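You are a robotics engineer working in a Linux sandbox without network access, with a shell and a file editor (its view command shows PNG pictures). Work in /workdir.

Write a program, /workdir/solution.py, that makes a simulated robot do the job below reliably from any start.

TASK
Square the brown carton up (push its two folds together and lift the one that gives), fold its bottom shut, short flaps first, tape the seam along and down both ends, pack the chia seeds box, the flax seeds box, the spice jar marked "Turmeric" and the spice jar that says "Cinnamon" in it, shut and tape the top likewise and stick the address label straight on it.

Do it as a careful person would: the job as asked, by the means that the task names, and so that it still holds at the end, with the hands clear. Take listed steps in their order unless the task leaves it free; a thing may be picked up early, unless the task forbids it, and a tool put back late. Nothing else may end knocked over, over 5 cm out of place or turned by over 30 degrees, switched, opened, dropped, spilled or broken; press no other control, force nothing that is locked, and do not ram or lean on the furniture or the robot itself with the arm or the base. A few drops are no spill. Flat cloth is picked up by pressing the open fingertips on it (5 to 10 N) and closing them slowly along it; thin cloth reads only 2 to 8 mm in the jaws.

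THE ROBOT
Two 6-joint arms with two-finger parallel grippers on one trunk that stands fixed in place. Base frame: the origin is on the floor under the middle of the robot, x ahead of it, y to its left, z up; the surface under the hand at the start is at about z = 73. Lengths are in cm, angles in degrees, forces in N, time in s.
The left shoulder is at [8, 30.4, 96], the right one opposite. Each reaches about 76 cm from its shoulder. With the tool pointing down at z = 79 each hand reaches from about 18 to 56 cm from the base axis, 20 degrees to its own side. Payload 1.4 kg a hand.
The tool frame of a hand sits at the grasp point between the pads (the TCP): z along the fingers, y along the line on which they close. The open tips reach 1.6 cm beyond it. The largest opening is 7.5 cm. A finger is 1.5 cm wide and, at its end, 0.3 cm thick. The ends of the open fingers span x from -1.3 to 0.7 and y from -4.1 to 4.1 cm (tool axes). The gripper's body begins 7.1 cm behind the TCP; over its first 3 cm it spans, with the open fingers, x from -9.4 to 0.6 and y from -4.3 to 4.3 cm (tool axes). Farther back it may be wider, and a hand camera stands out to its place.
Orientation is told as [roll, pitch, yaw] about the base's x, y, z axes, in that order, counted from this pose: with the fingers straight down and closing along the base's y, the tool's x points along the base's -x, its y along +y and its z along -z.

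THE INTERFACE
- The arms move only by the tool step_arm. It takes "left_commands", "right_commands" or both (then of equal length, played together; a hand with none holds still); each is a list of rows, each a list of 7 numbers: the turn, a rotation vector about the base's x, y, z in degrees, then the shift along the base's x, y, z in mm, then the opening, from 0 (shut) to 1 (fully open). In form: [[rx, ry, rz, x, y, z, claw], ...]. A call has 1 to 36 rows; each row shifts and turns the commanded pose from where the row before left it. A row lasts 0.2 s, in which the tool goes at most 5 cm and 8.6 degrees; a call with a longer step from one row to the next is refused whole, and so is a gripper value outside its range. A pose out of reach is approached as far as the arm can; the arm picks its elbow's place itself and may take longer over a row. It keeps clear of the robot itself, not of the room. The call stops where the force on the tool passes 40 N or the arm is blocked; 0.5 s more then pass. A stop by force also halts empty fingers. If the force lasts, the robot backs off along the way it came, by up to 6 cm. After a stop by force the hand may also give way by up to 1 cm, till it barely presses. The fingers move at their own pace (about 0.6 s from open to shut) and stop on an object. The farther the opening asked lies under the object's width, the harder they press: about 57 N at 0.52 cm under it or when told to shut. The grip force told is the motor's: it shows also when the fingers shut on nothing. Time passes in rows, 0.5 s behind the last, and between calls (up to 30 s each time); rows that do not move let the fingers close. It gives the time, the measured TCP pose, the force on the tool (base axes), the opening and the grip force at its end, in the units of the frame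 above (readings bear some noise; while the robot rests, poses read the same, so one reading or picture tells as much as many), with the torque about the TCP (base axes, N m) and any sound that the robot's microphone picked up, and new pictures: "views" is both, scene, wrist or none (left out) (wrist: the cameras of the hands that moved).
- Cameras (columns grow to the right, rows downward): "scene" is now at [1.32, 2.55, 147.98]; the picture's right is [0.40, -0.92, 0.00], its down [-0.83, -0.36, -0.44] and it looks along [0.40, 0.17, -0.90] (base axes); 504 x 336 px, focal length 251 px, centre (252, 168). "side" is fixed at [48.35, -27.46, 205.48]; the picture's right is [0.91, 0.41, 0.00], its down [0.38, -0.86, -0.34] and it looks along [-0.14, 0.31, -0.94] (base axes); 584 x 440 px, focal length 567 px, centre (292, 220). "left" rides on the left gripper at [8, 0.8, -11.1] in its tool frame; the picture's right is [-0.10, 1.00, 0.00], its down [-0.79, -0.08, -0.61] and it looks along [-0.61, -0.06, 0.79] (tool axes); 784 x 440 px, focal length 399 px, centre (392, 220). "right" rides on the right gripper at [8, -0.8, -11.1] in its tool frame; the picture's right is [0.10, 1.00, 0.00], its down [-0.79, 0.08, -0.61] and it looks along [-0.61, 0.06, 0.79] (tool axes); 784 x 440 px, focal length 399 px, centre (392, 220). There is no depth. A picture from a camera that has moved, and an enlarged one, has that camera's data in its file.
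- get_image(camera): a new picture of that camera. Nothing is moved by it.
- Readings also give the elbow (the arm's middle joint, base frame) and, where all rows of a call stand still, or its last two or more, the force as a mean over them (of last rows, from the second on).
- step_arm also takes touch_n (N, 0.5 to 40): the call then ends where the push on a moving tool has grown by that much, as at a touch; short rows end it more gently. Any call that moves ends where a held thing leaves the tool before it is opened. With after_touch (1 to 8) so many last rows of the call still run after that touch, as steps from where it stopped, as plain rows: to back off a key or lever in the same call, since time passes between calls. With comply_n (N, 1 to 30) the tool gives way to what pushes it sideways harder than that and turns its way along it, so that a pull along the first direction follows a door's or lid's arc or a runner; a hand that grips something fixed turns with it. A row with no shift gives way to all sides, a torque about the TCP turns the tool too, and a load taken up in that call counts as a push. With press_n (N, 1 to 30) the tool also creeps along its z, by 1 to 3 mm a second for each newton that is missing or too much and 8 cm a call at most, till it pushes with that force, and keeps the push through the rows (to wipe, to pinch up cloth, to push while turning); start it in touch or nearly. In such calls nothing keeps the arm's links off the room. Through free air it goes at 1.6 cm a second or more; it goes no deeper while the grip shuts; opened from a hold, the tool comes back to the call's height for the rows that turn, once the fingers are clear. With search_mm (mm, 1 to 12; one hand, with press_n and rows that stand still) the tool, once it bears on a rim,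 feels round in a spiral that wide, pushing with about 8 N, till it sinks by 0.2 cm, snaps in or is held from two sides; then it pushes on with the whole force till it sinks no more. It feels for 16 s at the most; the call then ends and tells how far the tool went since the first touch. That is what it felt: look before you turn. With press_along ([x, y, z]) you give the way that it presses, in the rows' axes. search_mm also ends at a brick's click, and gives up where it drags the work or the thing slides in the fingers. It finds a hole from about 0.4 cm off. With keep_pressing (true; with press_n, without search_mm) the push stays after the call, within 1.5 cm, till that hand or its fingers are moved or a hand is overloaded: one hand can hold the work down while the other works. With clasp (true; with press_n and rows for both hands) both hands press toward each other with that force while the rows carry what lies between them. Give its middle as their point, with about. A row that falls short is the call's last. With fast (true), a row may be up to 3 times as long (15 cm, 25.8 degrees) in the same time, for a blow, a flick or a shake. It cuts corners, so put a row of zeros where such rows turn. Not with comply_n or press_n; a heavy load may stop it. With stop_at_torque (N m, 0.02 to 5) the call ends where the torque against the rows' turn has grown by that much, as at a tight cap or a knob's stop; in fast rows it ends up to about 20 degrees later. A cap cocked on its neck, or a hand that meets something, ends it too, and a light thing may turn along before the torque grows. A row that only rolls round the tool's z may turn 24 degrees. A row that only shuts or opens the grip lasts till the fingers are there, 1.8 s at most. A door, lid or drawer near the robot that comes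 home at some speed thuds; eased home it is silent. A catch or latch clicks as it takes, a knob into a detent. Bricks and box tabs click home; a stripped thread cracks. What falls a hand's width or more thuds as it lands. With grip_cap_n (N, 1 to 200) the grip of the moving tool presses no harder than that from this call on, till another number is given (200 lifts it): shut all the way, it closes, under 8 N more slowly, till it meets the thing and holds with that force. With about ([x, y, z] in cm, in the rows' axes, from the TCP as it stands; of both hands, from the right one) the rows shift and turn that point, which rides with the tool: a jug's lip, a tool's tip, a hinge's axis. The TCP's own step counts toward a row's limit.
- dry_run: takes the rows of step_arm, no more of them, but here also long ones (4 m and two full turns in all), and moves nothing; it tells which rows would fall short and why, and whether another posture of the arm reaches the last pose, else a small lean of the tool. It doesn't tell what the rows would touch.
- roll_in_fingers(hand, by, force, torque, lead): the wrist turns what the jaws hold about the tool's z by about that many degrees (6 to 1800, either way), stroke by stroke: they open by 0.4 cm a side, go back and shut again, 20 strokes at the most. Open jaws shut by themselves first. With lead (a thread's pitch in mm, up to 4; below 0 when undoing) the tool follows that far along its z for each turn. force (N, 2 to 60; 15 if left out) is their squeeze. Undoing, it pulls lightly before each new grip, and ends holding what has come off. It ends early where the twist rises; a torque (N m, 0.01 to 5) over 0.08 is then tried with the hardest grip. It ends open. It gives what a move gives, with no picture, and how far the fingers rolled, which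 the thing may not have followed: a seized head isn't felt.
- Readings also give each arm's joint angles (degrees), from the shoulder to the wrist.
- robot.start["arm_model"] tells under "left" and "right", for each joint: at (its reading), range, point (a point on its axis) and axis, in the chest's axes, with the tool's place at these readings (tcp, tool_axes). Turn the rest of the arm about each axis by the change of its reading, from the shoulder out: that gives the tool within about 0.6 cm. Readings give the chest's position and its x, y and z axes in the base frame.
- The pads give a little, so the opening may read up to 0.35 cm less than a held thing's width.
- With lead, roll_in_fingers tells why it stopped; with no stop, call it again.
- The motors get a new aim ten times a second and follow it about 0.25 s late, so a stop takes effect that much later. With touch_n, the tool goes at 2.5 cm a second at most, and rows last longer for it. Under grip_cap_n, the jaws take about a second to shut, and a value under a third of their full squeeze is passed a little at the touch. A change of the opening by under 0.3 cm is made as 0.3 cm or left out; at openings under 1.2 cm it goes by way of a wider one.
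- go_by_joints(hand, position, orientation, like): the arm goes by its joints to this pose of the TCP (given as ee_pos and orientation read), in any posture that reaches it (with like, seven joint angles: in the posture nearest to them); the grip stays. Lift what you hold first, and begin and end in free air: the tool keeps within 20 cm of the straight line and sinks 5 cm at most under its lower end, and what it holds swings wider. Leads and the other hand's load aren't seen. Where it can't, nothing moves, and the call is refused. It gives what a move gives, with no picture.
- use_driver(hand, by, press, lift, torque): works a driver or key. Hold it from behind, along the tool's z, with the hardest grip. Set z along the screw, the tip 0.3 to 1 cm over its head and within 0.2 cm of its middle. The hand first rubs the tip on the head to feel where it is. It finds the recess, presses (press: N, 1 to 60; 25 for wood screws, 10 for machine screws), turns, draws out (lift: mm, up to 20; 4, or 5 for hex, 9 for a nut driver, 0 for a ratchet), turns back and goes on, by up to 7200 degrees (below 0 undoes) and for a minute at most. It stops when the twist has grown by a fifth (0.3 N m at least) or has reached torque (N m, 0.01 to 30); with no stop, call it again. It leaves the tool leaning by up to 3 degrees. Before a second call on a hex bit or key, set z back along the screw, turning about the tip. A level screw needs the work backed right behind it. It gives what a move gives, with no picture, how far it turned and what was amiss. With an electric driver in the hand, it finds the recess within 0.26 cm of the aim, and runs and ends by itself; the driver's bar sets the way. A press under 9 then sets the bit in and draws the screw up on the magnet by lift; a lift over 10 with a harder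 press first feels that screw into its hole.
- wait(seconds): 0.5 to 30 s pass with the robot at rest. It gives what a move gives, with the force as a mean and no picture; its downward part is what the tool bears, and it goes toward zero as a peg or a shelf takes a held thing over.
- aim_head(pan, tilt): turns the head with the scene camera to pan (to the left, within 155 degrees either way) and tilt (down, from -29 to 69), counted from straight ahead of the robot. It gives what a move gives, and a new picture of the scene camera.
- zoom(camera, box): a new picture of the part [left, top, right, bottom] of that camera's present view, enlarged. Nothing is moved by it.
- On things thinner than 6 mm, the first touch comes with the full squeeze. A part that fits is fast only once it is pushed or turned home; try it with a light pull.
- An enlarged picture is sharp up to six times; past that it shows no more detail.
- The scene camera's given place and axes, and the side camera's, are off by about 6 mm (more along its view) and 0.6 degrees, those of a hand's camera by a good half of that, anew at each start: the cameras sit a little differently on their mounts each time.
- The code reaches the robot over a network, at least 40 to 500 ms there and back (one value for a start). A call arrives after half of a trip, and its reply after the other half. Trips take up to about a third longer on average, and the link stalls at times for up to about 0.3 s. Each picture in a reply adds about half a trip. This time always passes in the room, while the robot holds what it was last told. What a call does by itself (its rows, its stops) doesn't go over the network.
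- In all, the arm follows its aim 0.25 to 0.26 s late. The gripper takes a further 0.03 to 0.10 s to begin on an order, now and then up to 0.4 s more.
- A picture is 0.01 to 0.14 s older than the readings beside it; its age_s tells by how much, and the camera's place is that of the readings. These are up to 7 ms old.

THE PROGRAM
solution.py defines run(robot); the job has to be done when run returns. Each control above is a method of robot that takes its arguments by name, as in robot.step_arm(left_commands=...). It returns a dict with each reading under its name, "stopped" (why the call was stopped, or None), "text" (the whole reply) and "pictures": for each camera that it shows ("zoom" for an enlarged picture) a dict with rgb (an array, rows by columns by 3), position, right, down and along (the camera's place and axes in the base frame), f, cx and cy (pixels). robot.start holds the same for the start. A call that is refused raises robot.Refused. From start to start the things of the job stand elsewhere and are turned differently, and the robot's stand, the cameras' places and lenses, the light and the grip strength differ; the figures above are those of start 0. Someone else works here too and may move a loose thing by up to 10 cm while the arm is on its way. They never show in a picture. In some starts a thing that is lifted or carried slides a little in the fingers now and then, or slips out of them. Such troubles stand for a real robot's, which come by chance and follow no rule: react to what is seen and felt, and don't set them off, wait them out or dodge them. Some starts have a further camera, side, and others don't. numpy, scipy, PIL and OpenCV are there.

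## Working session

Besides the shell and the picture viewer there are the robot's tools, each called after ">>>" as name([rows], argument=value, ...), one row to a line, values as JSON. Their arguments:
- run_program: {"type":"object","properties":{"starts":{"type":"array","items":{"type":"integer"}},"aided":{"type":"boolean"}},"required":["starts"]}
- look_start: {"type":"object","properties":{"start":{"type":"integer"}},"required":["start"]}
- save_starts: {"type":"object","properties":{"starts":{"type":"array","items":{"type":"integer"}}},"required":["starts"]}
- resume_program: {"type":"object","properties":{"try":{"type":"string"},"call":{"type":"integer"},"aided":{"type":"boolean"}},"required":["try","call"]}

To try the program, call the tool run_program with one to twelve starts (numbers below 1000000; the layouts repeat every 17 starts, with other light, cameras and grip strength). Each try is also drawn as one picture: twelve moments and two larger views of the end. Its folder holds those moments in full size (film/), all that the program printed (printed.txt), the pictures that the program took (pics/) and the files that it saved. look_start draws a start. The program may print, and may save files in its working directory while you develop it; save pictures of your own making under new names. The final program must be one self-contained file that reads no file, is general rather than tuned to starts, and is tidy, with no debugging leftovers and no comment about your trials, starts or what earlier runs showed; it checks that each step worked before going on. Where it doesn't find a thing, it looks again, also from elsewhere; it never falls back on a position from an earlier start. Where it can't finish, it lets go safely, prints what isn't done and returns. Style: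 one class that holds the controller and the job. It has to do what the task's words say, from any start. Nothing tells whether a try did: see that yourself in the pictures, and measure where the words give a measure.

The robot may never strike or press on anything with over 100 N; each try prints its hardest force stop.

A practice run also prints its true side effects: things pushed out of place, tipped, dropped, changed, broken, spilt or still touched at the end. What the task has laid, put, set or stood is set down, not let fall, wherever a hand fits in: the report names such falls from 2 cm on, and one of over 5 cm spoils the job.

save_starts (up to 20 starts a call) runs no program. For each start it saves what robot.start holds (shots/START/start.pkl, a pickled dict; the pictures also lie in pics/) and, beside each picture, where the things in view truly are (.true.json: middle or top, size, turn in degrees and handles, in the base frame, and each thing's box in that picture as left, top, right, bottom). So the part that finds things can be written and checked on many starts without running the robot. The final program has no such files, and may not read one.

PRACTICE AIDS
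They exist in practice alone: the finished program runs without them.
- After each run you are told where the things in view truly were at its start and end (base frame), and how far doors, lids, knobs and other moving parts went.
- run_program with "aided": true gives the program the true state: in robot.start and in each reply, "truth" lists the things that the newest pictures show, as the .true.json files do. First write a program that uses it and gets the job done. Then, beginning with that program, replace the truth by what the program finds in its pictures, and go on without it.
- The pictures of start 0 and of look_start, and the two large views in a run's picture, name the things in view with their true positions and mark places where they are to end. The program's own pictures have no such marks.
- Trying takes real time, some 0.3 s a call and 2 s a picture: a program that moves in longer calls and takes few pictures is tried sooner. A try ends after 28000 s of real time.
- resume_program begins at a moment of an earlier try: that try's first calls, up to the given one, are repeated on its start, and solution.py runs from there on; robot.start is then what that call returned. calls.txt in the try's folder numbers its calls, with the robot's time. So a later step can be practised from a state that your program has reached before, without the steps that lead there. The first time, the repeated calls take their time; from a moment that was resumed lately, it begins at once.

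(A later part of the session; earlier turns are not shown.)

View /workdir/view/a.png

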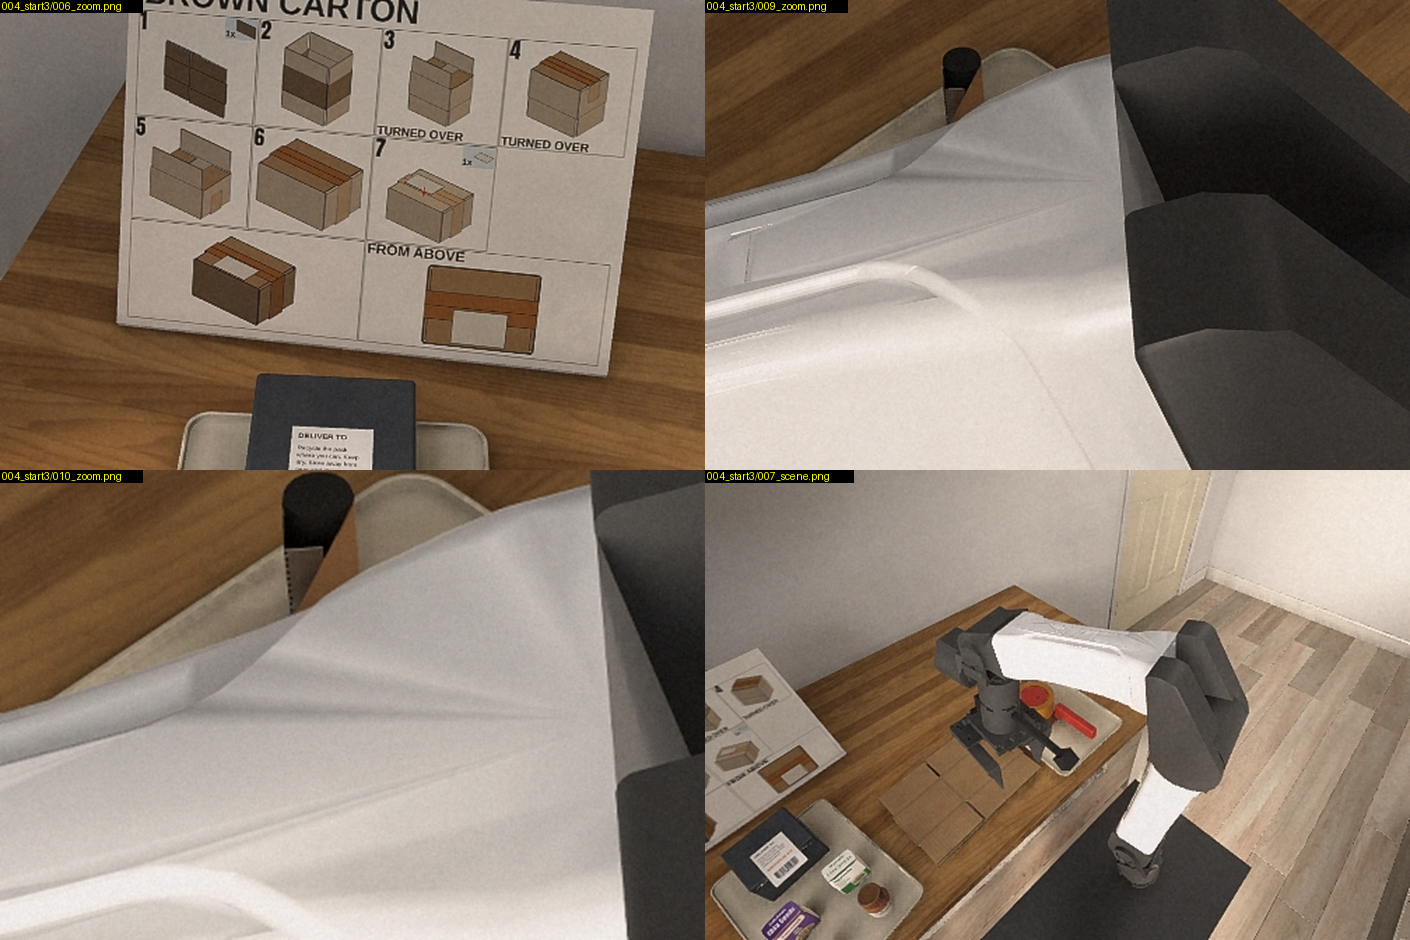

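View /workdir/view/b.png

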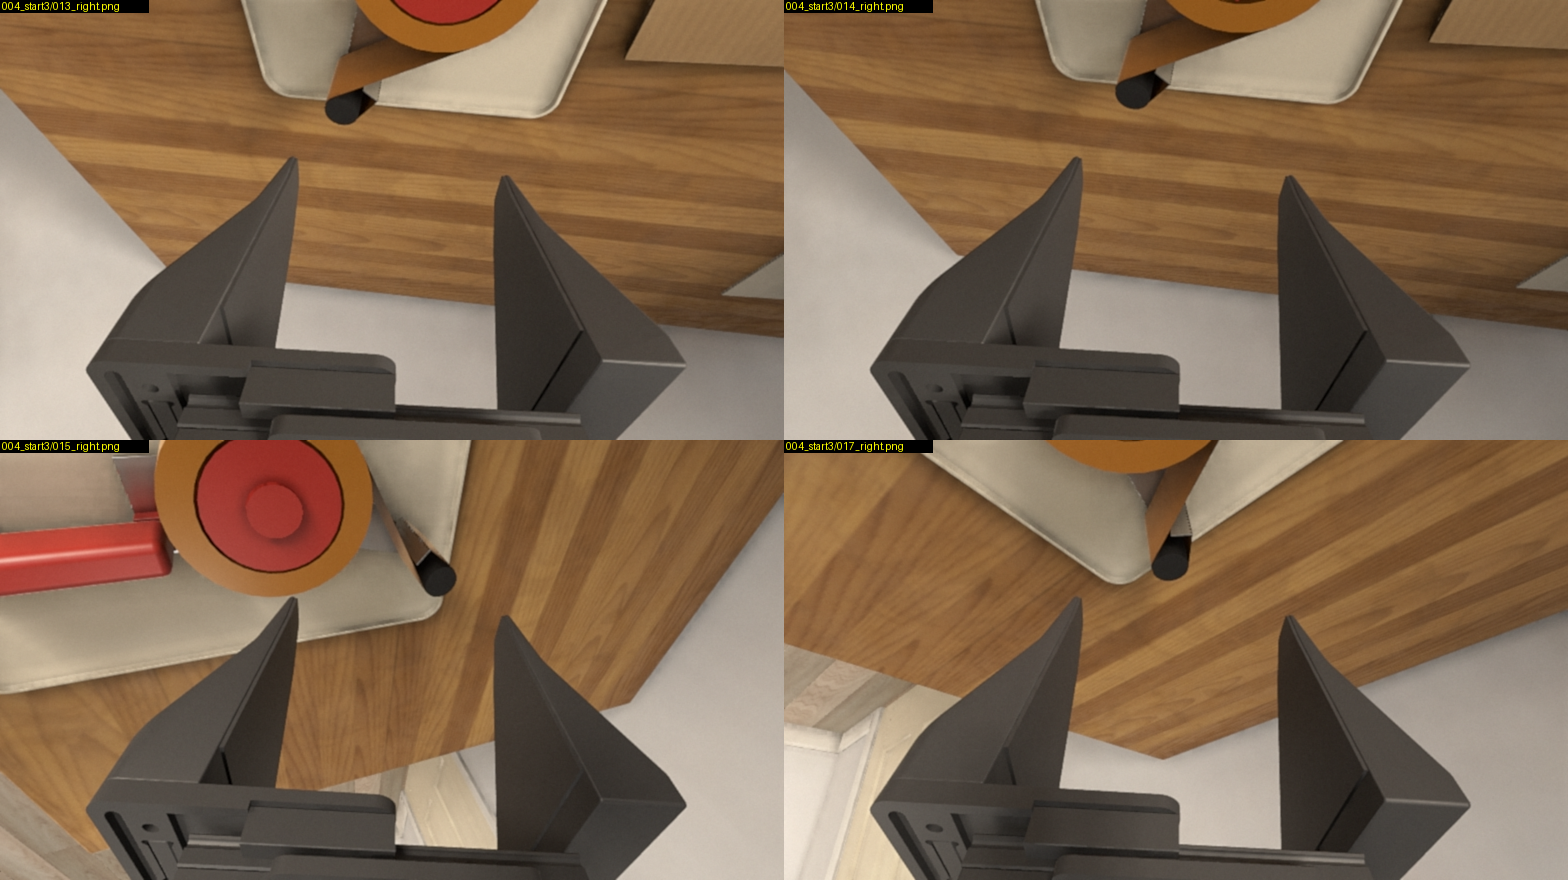

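```bash
cd /workdir; cat > exp/e2.py <<'EOF'
def run(robot):
    b=Bot(robot)
    p=b.call('get_image',camera='side')['pictures']['side']
    print(b.last.get('truth'))
    g=[t for t in robot.start['truth'] if 'gun' in t['name']]
    print(g)
    c=np.array(g[0]['centre']); ya=math.radians(g[0]['yaw']); e=np.array([math.cos(ya),math.sin(ya),0]); n=np.cross(Z,e)
    b.zoom('side',p,c,75)
    b.zoom('side',p,c+11*e,30)
    nose=c+13*e
    b.go('right',[32,-35,95])
    for tg,al,up,dist in [(nose,[.35,-.1,-1],[-1,0,0],24),(nose,[.5,-.7,-.55],[0,0,-1],26),(nose,[.7,.5,-.55],[0,0,-1],26),(c,[.3,-.1,-1],[-1,0,0],33)]:
        best=None
        for k in range(0,360,15):
            p,R=lookpose('right',tg,al,rot(al,k)@unit(np.cross(np.cross(al,up),al)),dist,lift=14); q,m=ik('right',p,R)
            if q is not None and p[2]>85 and (best is None or m>best[0]): best=(m,p,R)
        print(best and best[:2])
        if best and best[0]>0:
            b.jump('right',best[1],best[2]); 
            p=b.call('get_image',camera='right')['pictures']['right']
            b.zoom('right',p,tg,130)
EOF
./mk exp/e2.py; python3 - <<'EOF'
import json,glob
for s in range(17):
    for f in glob.glob(f'/workdir/shots/{s}/pics/*.true.json'):
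        for t in json.load(open(f))['things']:
            if 'gun' in t['name'] or 'fittings' in t['name']: print(s,f[-15:-10],t['name'],t['centre'],t['yaw'],t.get('handles'))
EOF
```

```text
(no output)
```

>>> run_program(starts=[11], aided=true)

```text
start 11: the program crashed; ended at 0 s after 1 calls; force stops 0; side effects: none; picture: runs/005_start11/film.png
truly, at the start (base frame, cm): brown carton middle [41.4, -8.6, 73.2], turned -72.0 degrees; chia seeds box middle [46.1, 31.5, 77.2], turned -137.0 degrees; brown carton inside top [37.3, -9.9, 79.8], turned -72.0 degrees; flax seeds box middle [37.8, 24.7, 77.2], turned -146.0 degrees; spice jar middle [40.6, 37.9, 77.0], turned -131.0 degrees; spice jar middle [32.4, 31.3, 77.0], turned -149.0 degrees; address label middle [48.4, 20.3, 81.0], turned -141.0 degrees; lid middle [32.4, 31.3, 79.9], turned -149.0 degrees; lid middle [40.6, 37.9, 79.9], turned -131.0 degrees; brown carton left bottom flap middle [33.2, -8.5, 73.8], turned to 0.0 degrees (shut 90.0, open 0.0); parcel parts tray middle [44.6, 25.1, 73.4], turned -141.0 degrees; brown carton front bottom flap middle [33.6, -11.1, 73.2], turned to 0.0 degrees (shut 90.0, open 0.0); brown carton left wall middle [40.6, -6.2, 73.8], turned to 2.0 degrees (shut 90.0, open 0.0); label feeder middle [50.8, 17.4, 77.2], turned -141.0 degrees; brown carton left top flap middle [48.0, -3.9, 73.8], turned to 0.0 degrees (shut 90.0, open 0.0); brown carton front top flap middle [49.1, -6.1, 73.2], turned to 0.0 degrees (shut 90.0, open 0.0)
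truly, at the end (base frame, cm): brown carton middle [41.4, -8.6, 73.2], turned -72.0 degrees; chia seeds box middle [46.1, 31.5, 77.2], turned -137.0 degrees; brown carton inside top [37.3, -9.9, 79.8], turned -72.0 degrees; flax seeds box middle [37.8, 24.7, 77.2], turned -146.0 degrees; spice jar middle [40.6, 37.9, 77.0], turned -131.0 degrees; spice jar middle [32.4, 31.3, 77.0], turned -149.0 degrees; address label middle [48.4, 20.3, 81.0], turned -141.0 degrees; lid middle [32.4, 31.3, 79.9], turned -149.0 degrees; lid middle [40.6, 37.9, 79.9], turned -131.0 degrees; brown carton left bottom flap middle [33.2, -8.5, 73.8], turned to 0.0 degrees (shut 90.0, open 0.0); parcel parts tray middle [44.6, 25.1, 73.4], turned -141.0 degrees; brown carton front bottom flap middle [33.6, -11.1, 73.2], turned to 0.0 degrees (shut 90.0, open 0.0); brown carton left wall middle [40.6, -6.2, 73.8], turned to 2.0 degrees (shut 90.0, open 0.0); label feeder middle [50.8, 17.4, 77.2], turned -141.0 degrees; brown carton left top flap middle [48.0, -3.9, 73.8], turned to 0.0 degrees (shut 90.0, open 0.0); brown carton front top flap middle [49.1, -6.1, 73.2], turned to 0.0 degrees (shut 90.0, open 0.0)
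truly, parts that move: brown carton left bottom flap turns from 90 (shut) to 0 (open) degrees: 0 at the start, 0 to 0 on the way, 0 at the end; brown carton front bottom flap turns from 90 (shut) to 0 (open) degrees: 0 at the start, 0 to 0 on the way, 0 at the end; brown carton left wall turns from 90 (shut) to 0 (open) degrees: 2 at the start, 2 to 2 on the way, 2 at the end; brown carton left top flap turns from 90 (shut) to 0 (open) degrees: 0 at the start, 0 to 0 on the way, 0 at the end; brown carton front top flap turns from 90 (shut) to 0 (open) degrees: 0 at the start, 0 to 0 on the way, 0 at the end
.0, 'tilt': 0, 'foot_top_z': [73.5, 80.9]}, {'name': 'spice jar', 'centre': [40.6, 37.9, 77.0], 'size': [4.3, 4.3, 7.0], 'yaw': -131.0, 'tilt': 0, 'foot_top_z': [73.5, 80.5]}, {'name': 'spice jar', 'centre': [32.4, 31.3, 77.0], 'size': [4.3, 4.3, 7.0], 'yaw': -149.0, 'tilt': 0, 'foot_top_z': [73.5, 80.5]}, {'name': 'address label', 'centre': [48.4, 20.3, 81.0], 'size': [5.8, 9.0, 0.0], 'yaw': -141.0, 'tilt': 0, 'foot_top_z': [80.9, 81.1]}, {'name': 'lid', 'centre': [32.4, 31.3, 79.9], 'size': [3.9, 3.9, 1.8], 'yaw': -149.0, 'tilt': 0, 'foot_top_z': [79.0, 80.8]}, {'name': 'lid', 'centre': [40.6, 37.9, 79.9], 'size': [3.9, 3.9, 1.8], 'yaw': -131.0, 'tilt': 0, 'foot_top_z': [79.0, 80.8]}, {'name': 'brown carton left bottom flap', 'centre': [33.2, -8.5, 73.8], 'handles': [[31.5, -11.3, 73.9]], 'moves': 'turns', 'axis': [0.3, -0.95, 0.03], 'pivot': [36.4, -7.5, 73.8], 'now': 0.0, 'shut_open': [90.0, 0.0]}, {'name': 'parcel parts tray', 'centre': [44.6, 25.1, 73.4], 'size': [24.0, 35.0, 0.9], 'yaw': -141.0, 'tilt': 0, 'foot_top_z': [73.0, 73.9]}, {'name': 'brown carton front bottom flap', 'centre': [33.6, -11.1, 73.2], 'handles': [[30.4, -9.0, 73.2]], 'moves': 'turns', 'axis':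 [-0.3, 0.95, 0.0], 'pivot': [36.8, -10.1, 73.2], 'now': 0.0, 'shut_open': [90.0, 0.0]}, {'name': 'brown carton left wall', 'centre': [40.6, -6.2, 73.8], 'moves': 'turns', 'axis': [-0.95, -0.3, 0.0], 'pivot': [42.6, -12.4, 73.8], 'now': 2.0, 'shut_open': [90.0, 0.0]}, {'name': 'label feeder', 'centre': [50.8, 17.4, 77.2], 'size': [12.0, 11.8, 7.5], 'yaw': -141.0, 'tilt': 0, 'foot_top_z': [73.5, 81.0]}, {'name': 'brown carton left top flap', 'centre': [48.0, -3.9, 73.8], 'handles': [[50.3, -3.1, 73.8]], 'moves': 'turns', 'axis': [-0.3, 0.95, -0.03], 'pivot': [44.8, -4.9, 73.8], 'now': 0.0, 'shut_open': [90.0, 0.0]}, {'name': 'brown carton front top flap', 'centre': [49.1, -6.1, 73.2], 'handles': [[51.5, -5.4, 73.2]], 'moves': 'turns', 'axis': [0.3, -0.95, 0.0], 'pivot': [45.9, -7.1, 73.2], 'now': 0.0, 'shut_open': [90.0, 0.0]}]
[]
Traceback (most recent call last):
  File "solution.py", line 115, in run
    c=np.array(g[0]['centre']); ya=math.radians(g[0]['yaw']); e=np.array([math.cos(ya),math.sin(ya),0]); n=np.cross(Z,e)
               ~^^^
IndexError: list index out of range
```

```bash
cd /workdir; cat > tools/ortho.py <<'EOF'
import sys; sys.path.insert(0,'/workdir')
from lib import *
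import pickle, cv2
from PIL import Image
def loadpic(f):
    d=json.load(open(f.replace('.png','.json')))
    d={k:(np.array(v) if isinstance(v,list) else v) for k,v in d.items()}
    d['rgb']=np.array(Image.open(f).convert('RGB')); return d
def ortho(p,x0,x1,y0,y1,z,res):
    xs=np.arange(x1,x0,-1/res); ys=np.arange(y1,y0,-1/res)
    G=np.stack(list(np.meshgrid(xs,ys,indexing='ij'))+[np.full((len(xs),len(ys)),z)],-1)
    uv=px(p,G).astype(np.float32)-.5
    return cv2.remap(p['rgb'],uv[...,0],uv[...,1],cv2.INTER_LINEAR)
if __name__=='__main__':
    out=[]
    for s in range(17):
        d=pickle.load(open(f'shots/{s}/start.pkl','rb'))['pictures']
        a=ortho(d['side'],10,85,-75,60,73.3,3.3); b=ortho(d['scene'],10,85,-75,60,73.3,3.3)
        m=a.sum(2)==0; a[m]=b[m]
        for x in range(20,85,20): cv2.line(a,(0,int((85-x)*3.3)),(a.shape[1],int((85-x)*3.3)),(0,255,255),1)
        for y in range(-60,60,30): cv2.line(a,(int((60-y)*3.3),0),(int((60-y)*3.3),a.shape[0]),(0,255,255),1)
        cv2.putText(a,str(s),(2,20),0,.7,(255,0,255),2)
        out.append(a)
    out+= [0*a]*3
    Image.fromarray(np.vstack([np.hstack(out[i:i+4]) for i in range(0,20,4)])).save('view/a.png')
EOF
python3 tools/ortho.py
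```

```text
(no output)
```

View /workdir/view/a.png

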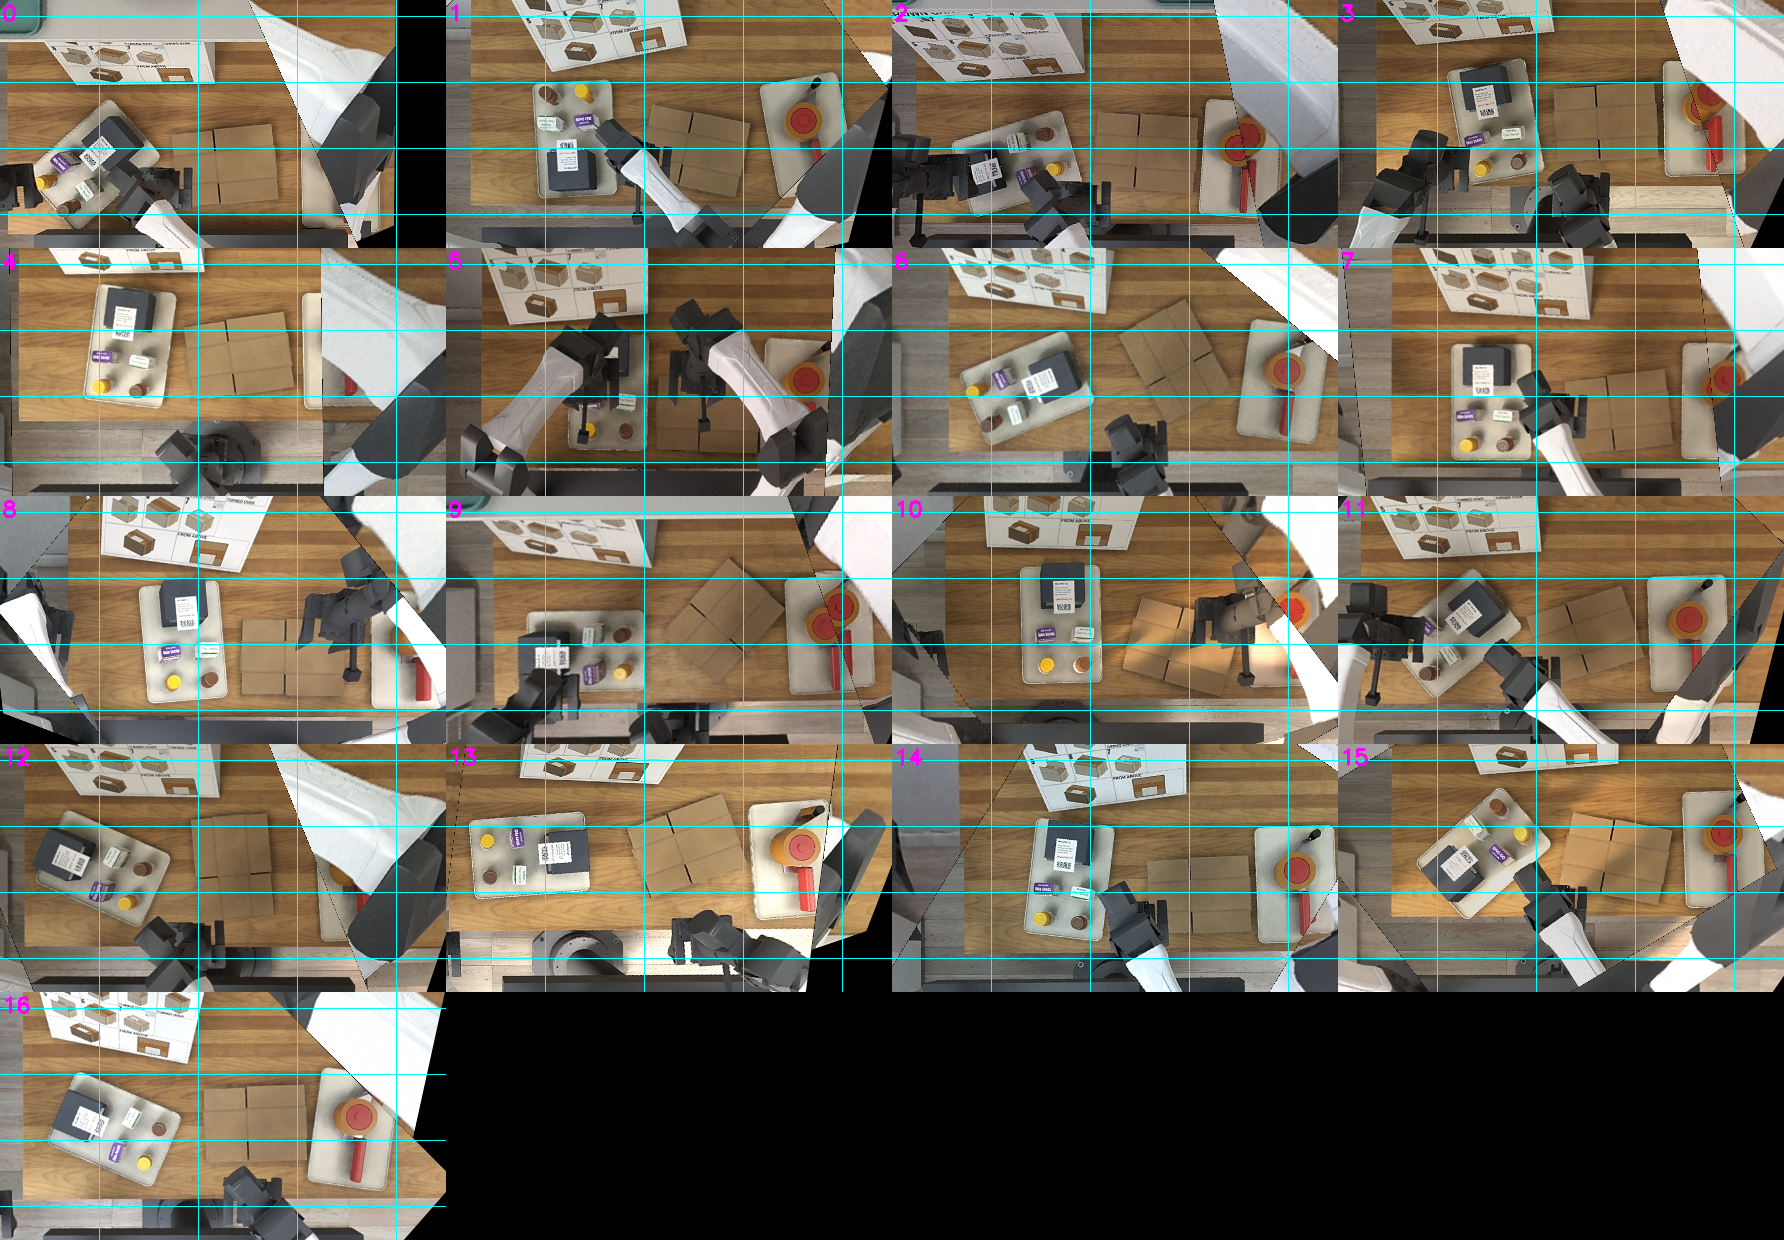

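```bash
cd /workdir; cat > exp/e2.py <<'EOF'
def run(robot):
    b=Bot(robot)
    p=b.call('get_image',camera='side')['pictures']['side']
    b.zoom('side',p,[43,-47,77],95)
    b.zoom('side',p,[54,-49,77],32)
    b.go('right',[32,-40,95],views='wrist')
    g=b.truth('red tape gun')
    print(g)
    c=np.array(g[0]['centre']); ya=math.radians(g[0]['yaw']); e=np.array([math.cos(ya),math.sin(ya),0]); n=np.cross(Z,e)
    nose=c+13*e-2*n
    for tg,al,up,dist in [(nose,[.4,-.1,-1],[-1,0,0],24),(nose,[.4,-.8,-.5],[0,0,-1],26),(nose,[.6,.6,-.55],[0,0,-1],28),(c,[.3,-.1,-1],[-1,0,0],33)]:
        best=None
        for k in range(0,360,15):
            p,R=lookpose('right',tg,al,rot(al,k)@unit(np.cross(np.cross(al,up),al)),dist,lift=14); q,m=ik('right',p,R)
            if q is not None and p[2]>85 and (best is None or m>best[0]): best=(m,p,R)
        print(best and best[:2])
        if best and best[0]>0:
            b.jump('right',best[1],best[2]); 
            p=b.call('get_image',camera='right')['pictures']['right']
            b.zoom('right',p,tg,130)
EOF
./mk exp/e2.py
```

```text
(no output)
```

>>> run_program(starts=[14], aided=true)

```text
start 14: the program ran to its end; ended at 11 s after 16 calls; force stops 0; side effects: none; picture: runs/006_start14/film.png
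truly, at the start (base frame, cm): brown carton middle [39.9, -26.1, 73.2], turned -88.0 degrees; chia seeds box middle [42.0, 12.3, 77.2], turned -93.0 degrees; brown carton inside top [35.7, -26.2, 79.9], turned -88.0 degrees; flax seeds box middle [40.7, 1.6, 77.2], turned -102.0 degrees; spice jar middle [33.5, 13.1, 77.0], turned -87.0 degrees; spice jar middle [32.2, 2.7, 77.0], turned -105.0 degrees; address label middle [51.4, 5.8, 81.0], turned -97.0 degrees; brown carton left bottom flap middle [32.1, -23.8, 73.8], turned to 0.0 degrees (shut 90.0, open 0.0); lid middle [32.2, 2.7, 79.9], turned -105.0 degrees; brown carton front bottom flap middle [31.8, -26.3, 73.2], turned to -0.0 degrees (shut 90.0, open 0.0); brown carton left wall middle [39.8, -23.6, 73.8], turned to 2.0 degrees (shut 90.0, open 0.0); brown carton left top flap middle [47.6, -23.3, 73.8], turned to 0.0 degrees (shut 90.0, open 0.0); lid middle [33.5, 13.1, 79.9], turned -87.0 degrees; brown carton front top flap middle [48.1, -25.8, 73.2], turned to -0.0 degrees (shut 90.0, open 0.0); brown carton back bottom flap middle [32.2, -39.3, 74.0], turned to 0.0 degrees (shut 90.0, open 0.0); brown carton back wall middle [40.3, -39.1, 74.0], turned to 178.0 degrees (shut 90.0, open 0.0)
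truly, at the end (base frame, cm): chia seeds box middle [42.0, 12.3, 77.2], turned -93.0 degrees; brown carton inside top [35.7, -26.2, 79.9], turned -88.0 degrees; flax seeds box middle [40.7, 1.6, 77.2], turned -102.0 degrees; spice jar middle [33.5, 13.1, 77.0], turned -87.0 degrees; spice jar middle [32.2, 2.7, 77.0], turned -105.0 degrees; address label middle [51.4, 5.8, 81.0], turned -97.0 degrees; red tape gun middle [43.1, -61.3, 76.4], turned 1.0 degrees; parcel fittings tray middle [43.2, -61.9, 73.4], turned -89.0 degrees; brown carton right wall middle [40.4, -41.6, 73.4], turned to 2.0 degrees (shut 90.0, open 0.0); brown carton right bottom flap middle [32.7, -41.8, 73.4], turned to -0.0 degrees (shut 90.0, open 0.0); brown carton back wall middle [40.3, -39.1, 74.0], turned to 178.0 degrees (shut 90.0, open 0.0); brown carton right top flap middle [48.2, -41.3, 73.4], turned to -0.0 degrees (shut 90.0, open 0.0); brown carton back bottom flap middle [32.2, -39.3, 74.0], turned to 0.0 degrees (shut 90.0, open 0.0); brown carton back top flap middle [48.5, -38.8, 74.0], turned to 0.0 degrees (shut 90.0, open 0.0); lid middle [33.5, 13.1, 79.9], turned -87.0 degrees; brown carton front bottom flap middle [31.8, -26.3, 73.2], turned to -0.0 degrees (shut 90.0, open 0.0)
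truly, parts that move: brown carton left bottom flap turns from 90 (shut) to 0 (open) degrees: 0 at the start, 0 to 0 on the way, 0 at the end; brown carton front bottom flap turns from 90 (shut) to 0 (open) degrees: -0 at the start, -0 to -0 on the way, -0 at the end; brown carton left wall turns from 90 (shut) to 0 (open) degrees: 2 at the start, 2 to 2 on the way, 2 at the end; brown carton left top flap turns from 90 (shut) to 0 (open) degrees: 0 at the start, 0 to 0 on the way, 0 at the end; brown carton front top flap turns from 90 (shut) to 0 (open) degrees: -0 at the start, -0 to -0 on the way, -0 at the end; brown carton back bottom flap turns from 90 (shut) to 0 (open) degrees: 0 at the start, 0 to 0 on the way, 0 at the end; brown carton back wall turns from 90 (shut) to 0 (open) degrees: 178 at the start, 178 to 178 on the way, 178 at the end; brown carton back top flap turns from 90 (shut) to 0 (open) degrees: 0 at the start, 0 to 0 on the way, 0 at the end
[{'name': 'red tape gun', 'centre': [43.1, -61.3, 76.4], 'size': [30.7, 12.5, 5.8], 'yaw': 1.0, 'tilt': 0, 'foot_top_z': [73.5, 79.3], 'handles': [[33.8, -63.3, 76.4]]}]
(35.05599760450326, array([ 53.49, -59.53,  86.45]))
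(56.882161180762836, array([ 51.9 , -54.46,  85.05]))
(3.799871933889179, array([ 47.35, -69.73,  86.4 ]))
(32.608043927668234, array([ 39.39, -57.31,  95.44]))
```

```bash
cd /workdir; P=$(ls -d runs/* | tail -1)/pics; ls $P/*.png; python3 tools/mont.py view/a.png 2 1 $P/*zoom.png
```

```text
runs/006_start14/pics/000_left.png
runs/006_start14/pics/000_right.png
runs/006_start14/pics/000_scene.png
runs/006_start14/pics/000_side.png
runs/006_start14/pics/001_side.png
runs/006_start14/pics/002_zoom.png
runs/006_start14/pics/003_zoom.png
runs/006_start14/pics/004_right.png
runs/006_start14/pics/006_right.png
runs/006_start14/pics/007_zoom.png
runs/006_start14/pics/010_right.png
runs/006_start14/pics/011_zoom.png
runs/006_start14/pics/013_right.png
runs/006_start14/pics/014_zoom.png
runs/006_start14/pics/016_right.png
runs/006_start14/pics/017_zoom.png
```

View /workdir/view/a.png

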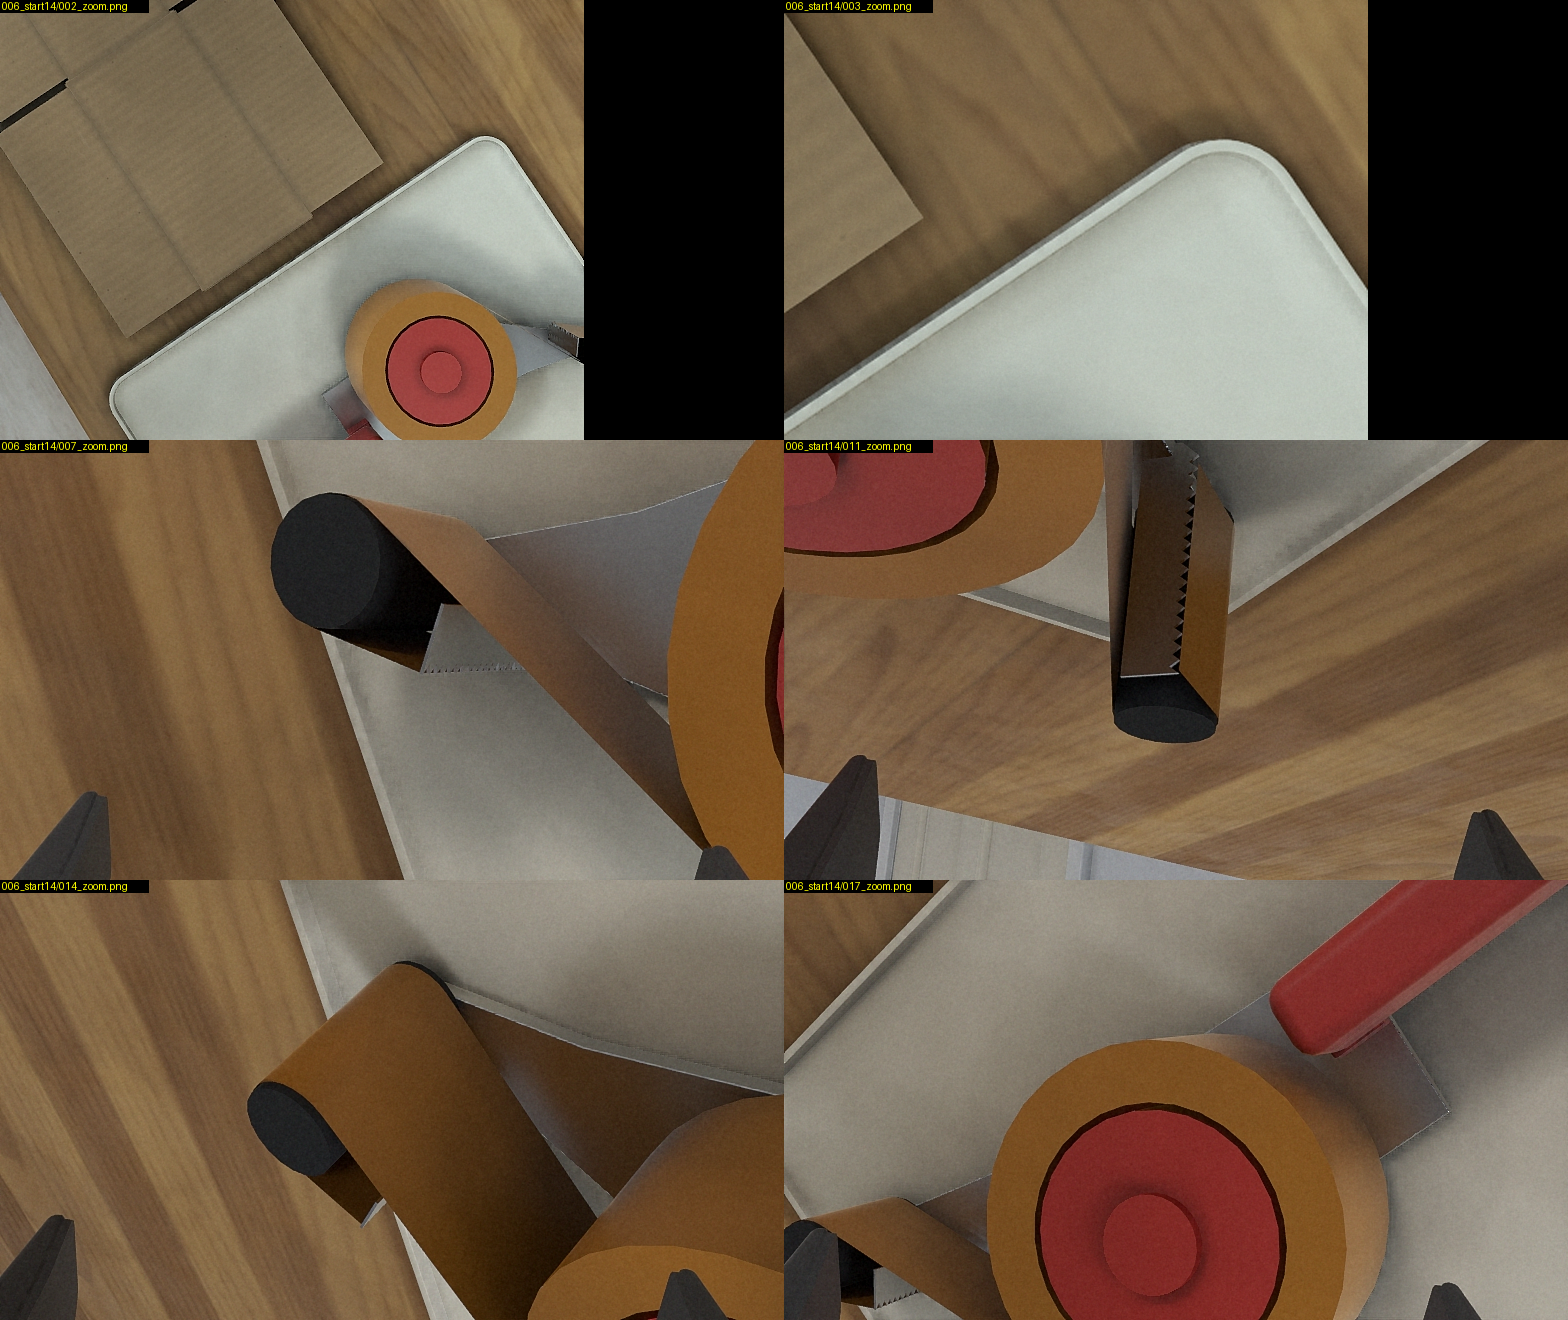

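```bash
cd /workdir; cat > tools/g1.py <<'EOF'
import sys; sys.path.insert(0,'/workdir/tools')
from ortho import *
P='runs/006_start14/pics/'
out=[]
for f,z in (('016_right',79.2),('016_right',73.7),('007_zoom',79.2),('011_zoom',79.2)):
    p=loadpic(P+f+'.png')
    if 'zoom' in f: x0,x1,y0,y1,res=50,61,-69,-59,40
    else: x0,x1,y0,y1,res=26,62,-70,-52,22
    a=ortho(p,x0,x1,y0,y1,z,res).copy()
    st=2 if res<30 else 1
    for x in range(x0,x1,st): cv2.line(a,(0,int((x1-x)*res)),(a.shape[1],int((x1-x)*res)),(0,255,255),1); cv2.putText(a,str(x),(0,int((x1-x)*res)),0,.4,(255,255,0))
    for y in range(y0,y1,st): cv2.line(a,(int((y1-y)*res),0),(int((y1-y)*res),a.shape[0]),(0,255,255),1); cv2.putText(a,str(y),(int((y1-y)*res),12),0,.4,(255,255,0))
    out.append(a)
W=np.zeros((880,1200,3),np.uint8)
W[:out[0].shape[0],:396]=out[0]; W[:out[0].shape[0],400:796]=out[1]; W[:440,800:]=out[2]; W[440:,800:]=out[3]
Image.fromarray(W).save('view/a.png')
EOF
python3 tools/g1.py
```

```text
(no output)
```

View /workdir/view/a.png

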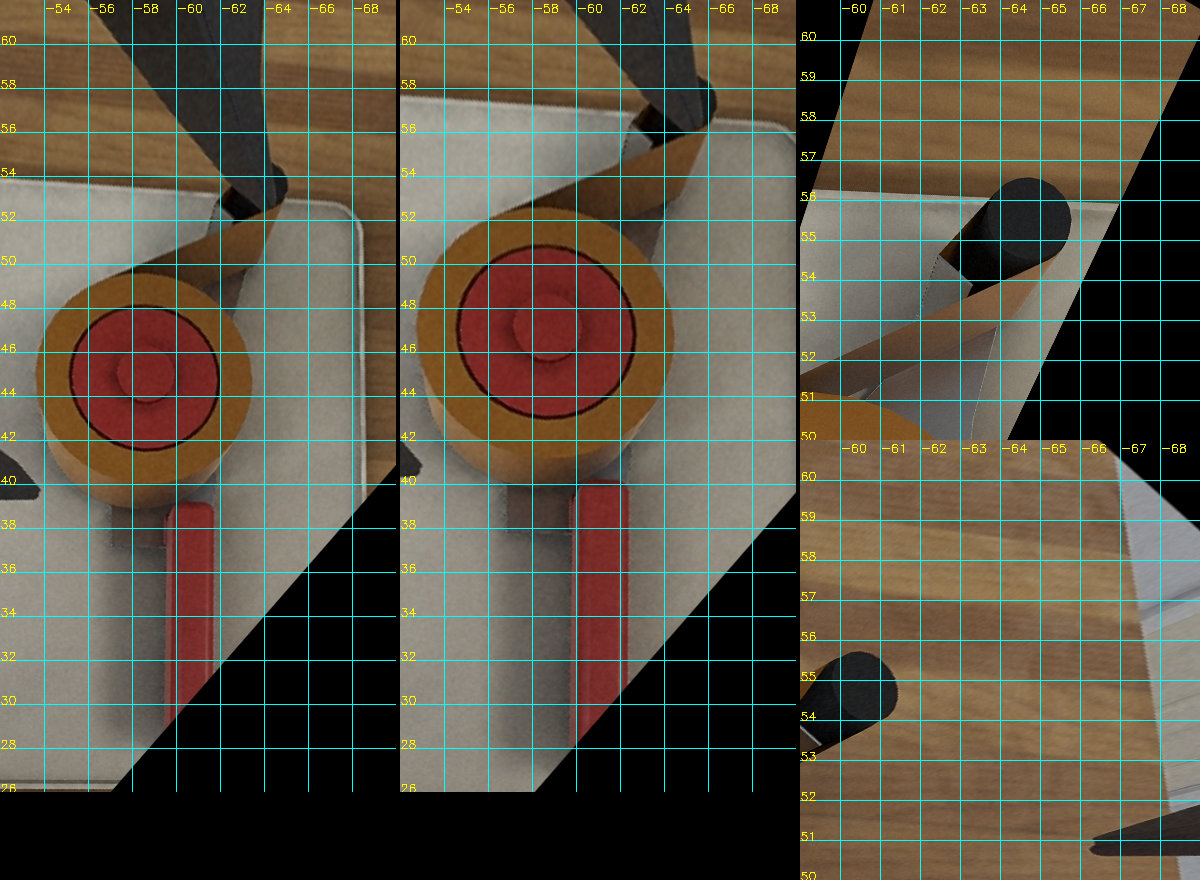

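```bash
cd /workdir; cat > exp/e3.py <<'EOF'
def run(robot):
    b=Bot(robot); log=[]
    T={t['name']:t for t in robot.start['truth']}
    c=np.array(T['brown carton']['centre'])+[0,-5,0]
    rng=np.random.default_rng(1)
    park={'left':[20,58,97],'right':[20,-58,97]}
    for h in park: b.jump(h,park[h],rot(Z,60 if h=='left' else -60)@DOWN)
    p=b.call('aim_head',pan=-5,tilt=58)['pictures']['scene']
    for dy in (25,0,-25): b.zoom('scene',p,c+[0,dy,0],85)
    log.append(dict(truth=b.last.get('truth')))
    for h in ('right','left'):
        k=0
        while k<18:
            tg=c+[rng.uniform(-5,10),rng.uniform(-10,10)+(10 if h=='left' else 0),0]
            P=tg+[rng.uniform(-18,5),rng.uniform(-15,15)+(8 if h=='left' else -5),rng.uniform(14,26)]
            z=unit([rng.uniform(-.2,.9),rng.uniform(-.7,.7),-1]); R=frame(z,x=rot(Z,rng.uniform(-130,130))@-X)
            q,m=ik(h,P,R)
            if m<5: continue
            cam=P+R@CAMP[h]; a=R@rot(Y,12)@CAMA[h]
            if a[2]>-.6 or cam[2]<92: continue
            hit=cam+a*(73-cam[2])/a[2]
            if np.linalg.norm(hit-tg)>7: continue
            k+=1
            b.jump(h,P,R); b.call('wait',seconds=.7)
            r=b.call('get_image',camera=h)
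            log.append(dict(h=h,q=b.last[h+'_joint angles'],p=b.last[h+'_ee_pos'],o=b.last[h+'_orientation'],cam=list(r['pictures'][h]['position'])))
        b.jump(h,park[h],rot(Z,60 if h=='left' else -60)@DOWN)
    json.dump(log,open('log.json','w'))
EOF
./mk exp/e3.py
```

```text
(no output)
```

>>> run_program(starts=[3,20], aided=true)

```text
start 3: the program ran to its end; ended at 136 s after 116 calls; force stops 0; side effects: none; picture: runs/007_start3/film.png
truly, at the start (base frame, cm): brown carton middle [47.2, -14.4, 73.2], turned -86.0 degrees; chia seeds box middle [43.1, 16.8, 77.2], turned -76.0 degrees; brown carton inside top [43.0, -14.6, 79.8], turned -86.0 degrees; flax seeds box middle [45.0, 6.3, 77.2], turned -85.0 degrees; spice jar middle [34.7, 15.1, 77.0], turned -70.0 degrees; spice jar middle [36.6, 4.7, 77.0], turned -88.0 degrees; address label middle [53.9, 13.5, 81.0], turned -80.0 degrees; lid middle [34.7, 15.1, 79.9], turned -70.0 degrees; lid middle [36.6, 4.7, 79.9], turned -88.0 degrees; brown carton left bottom flap middle [39.3, -12.3, 73.8], turned to 0.0 degrees (shut 90.0, open 0.0); brown carton front bottom flap middle [39.1, -14.9, 73.2], turned to 0.0 degrees (shut 90.0, open 0.0); parcel parts tray middle [47.9, 12.4, 73.4], turned -80.0 degrees; brown carton left wall middle [47.1, -11.9, 73.8], turned to 2.0 degrees (shut 90.0, open 0.0); brown carton back bottom flap middle [39.9, -27.8, 74.0], turned to 0.0 degrees (shut 90.0, open 0.0); label feeder middle [57.7, 14.1, 77.2], turned -80.0 degrees; brown carton back wall middle [48.0, -27.3, 74.0], turned to 178.0 degrees (shut 90.0, open 0.0)
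truly, at the end (base frame, cm): brown carton middle [47.2, -14.4, 73.2], turned -86.0 degrees; chia seeds box middle [43.1, 16.8, 77.2], turned -76.0 degrees; brown carton inside top [43.0, -14.6, 79.8], turned -86.0 degrees; flax seeds box middle [45.0, 6.3, 77.2], turned -85.0 degrees; spice jar middle [34.7, 15.1, 77.0], turned -70.0 degrees; spice jar middle [36.6, 4.7, 77.0], turned -88.0 degrees; address label middle [53.9, 13.5, 81.0], turned -80.0 degrees; parcel fittings tray middle [48.9, -50.4, 73.4], turned -89.0 degrees; red tape gun middle [48.7, -49.9, 76.4], turned 1.0 degrees; brown carton back bottom flap middle [39.9, -27.8, 74.0], turned to 0.0 degrees (shut 90.0, open 0.0)
truly, parts that move: brown carton left bottom flap turns from 90 (shut) to 0 (open) degrees: 0 at the start, 0 to 0 on the way, 0 at the end; brown carton front bottom flap turns from 90 (shut) to 0 (open) degrees: 0 at the start, 0 to 0 on the way, 0 at the end; brown carton left wall turns from 90 (shut) to 0 (open) degrees: 2 at the start, 2 to 2 on the way, 2 at the end; brown carton back bottom flap turns from 90 (shut) to 0 (open) degrees: 0 at the start, 0 to 0 on the way, 0 at the end; brown carton back wall turns from 90 (shut) to 0 (open) degrees: 178 at the start, 178 to 178 on the way, 178 at the end; brown carton left top flap turns from 90 (shut) to 0 (open) degrees: 0 at the start, 0 to 0 on the way, 0 at the end; brown carton front top flap turns from 90 (shut) to 0 (open) degrees: 0 at the start, 0 to 0 on the way, 0 at the end; brown carton back top flap turns from 90 (shut) to 0 (open) degrees: 0 at the start, 0 to 0 on the way, 0 at the end

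start 20: the program ran to its end; ended at 135 s after 116 calls; force stops 0; side effects: none; picture: runs/007_start20/film.png
truly, at the start (base frame, cm): brown carton middle [47.2, -14.4, 73.2], turned -86.0 degrees; chia seeds box middle [43.1, 16.8, 77.2], turned -76.0 degrees; brown carton inside top [43.0, -14.6, 79.8], turned -86.0 degrees; flax seeds box middle [45.0, 6.3, 77.2], turned -85.0 degrees; spice jar middle [34.7, 15.1, 77.0], turned -70.0 degrees; spice jar middle [36.6, 4.7, 77.0], turned -88.0 degrees; address label middle [53.9, 13.5, 81.0], turned -80.0 degrees; lid middle [36.6, 4.7, 79.9], turned -88.0 degrees; brown carton left bottom flap middle [39.3, -12.3, 73.8], turned to 0.0 degrees (shut 90.0, open 0.0); brown carton front bottom flap middle [39.1, -14.9, 73.2], turned to 0.0 degrees (shut 90.0, open 0.0); lid middle [34.7, 15.1, 79.9], turned -70.0 degrees; brown carton left wall middle [47.1, -11.9, 73.8], turned to 2.0 degrees (shut 90.0, open 0.0); brown carton back bottom flap middle [39.9, -27.8, 74.0], turned to 0.0 degrees (shut 90.0, open 0.0); brown carton back wall middle [48.0, -27.3, 74.0], turned to 178.0 degrees (shut 90.0, open 0.0); brown carton left top flap middle [54.8, -11.4, 73.8], turned to 0.0 degrees (shut 90.0, open 0.0); brown carton front top flap middle [55.3, -13.9, 73.2], turned to 0.0 degrees (shut 90.0, open 0.0)
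truly, at the end (base frame, cm): brown carton middle [47.2, -14.4, 73.2], turned -86.0 degrees; chia seeds box middle [43.1, 16.8, 77.2], turned -76.0 degrees; brown carton inside top [43.0, -14.6, 79.8], turned -86.0 degrees; flax seeds box middle [45.0, 6.3, 77.2], turned -85.0 degrees; spice jar middle [34.7, 15.1, 77.0], turned -70.0 degrees; spice jar middle [36.6, 4.7, 77.0], turned -88.0 degrees; address label middle [53.9, 13.5, 81.0], turned -80.0 degrees; parcel fittings tray middle [48.9, -50.4, 73.4], turned -89.0 degrees; red tape gun middle [48.7, -49.9, 76.4], turned 1.0 degrees; brown carton back bottom flap middle [39.9, -27.8, 74.0], turned to 0.0 degrees (shut 90.0, open 0.0)
truly, parts that move: brown carton left bottom flap turns from 90 (shut) to 0 (open) degrees: 0 at the start, 0 to 0 on the way, 0 at the end; brown carton front bottom flap turns from 90 (shut) to 0 (open) degrees: 0 at the start, 0 to 0 on the way, 0 at the end; brown carton left wall turns from 90 (shut) to 0 (open) degrees: 2 at the start, 2 to 2 on the way, 2 at the end; brown carton back bottom flap turns from 90 (shut) to 0 (open) degrees: 0 at the start, 0 to 0 on the way, 0 at the end; brown carton back wall turns from 90 (shut) to 0 (open) degrees: 178 at the start, 178 to 178 on the way, 178 at the end; brown carton left top flap turns from 90 (shut) to 0 (open) degrees: 0 at the start, 0 to 0 on the way, 0 at the end; brown carton front top flap turns from 90 (shut) to 0 (open) degrees: 0 at the start, 0 to 0 on the way, 0 at the end; brown carton back top flap turns from 90 (shut) to 0 (open) degrees: 0 at the start, 0 to 0 on the way, 0 at the end
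```

```bash
cd /workdir; ls runs; P=$(ls -d runs/* | tail -1)/pics; ls $P/*.png | wc -l; python3 tools/mont.py view/a.png 4 .5 $(ls $P/*.png | tail -n +5 | head -16)
```

```text
002_start3
003_start3
004_start3
005_start11
006_start14
007_start20
007_start3
44
```

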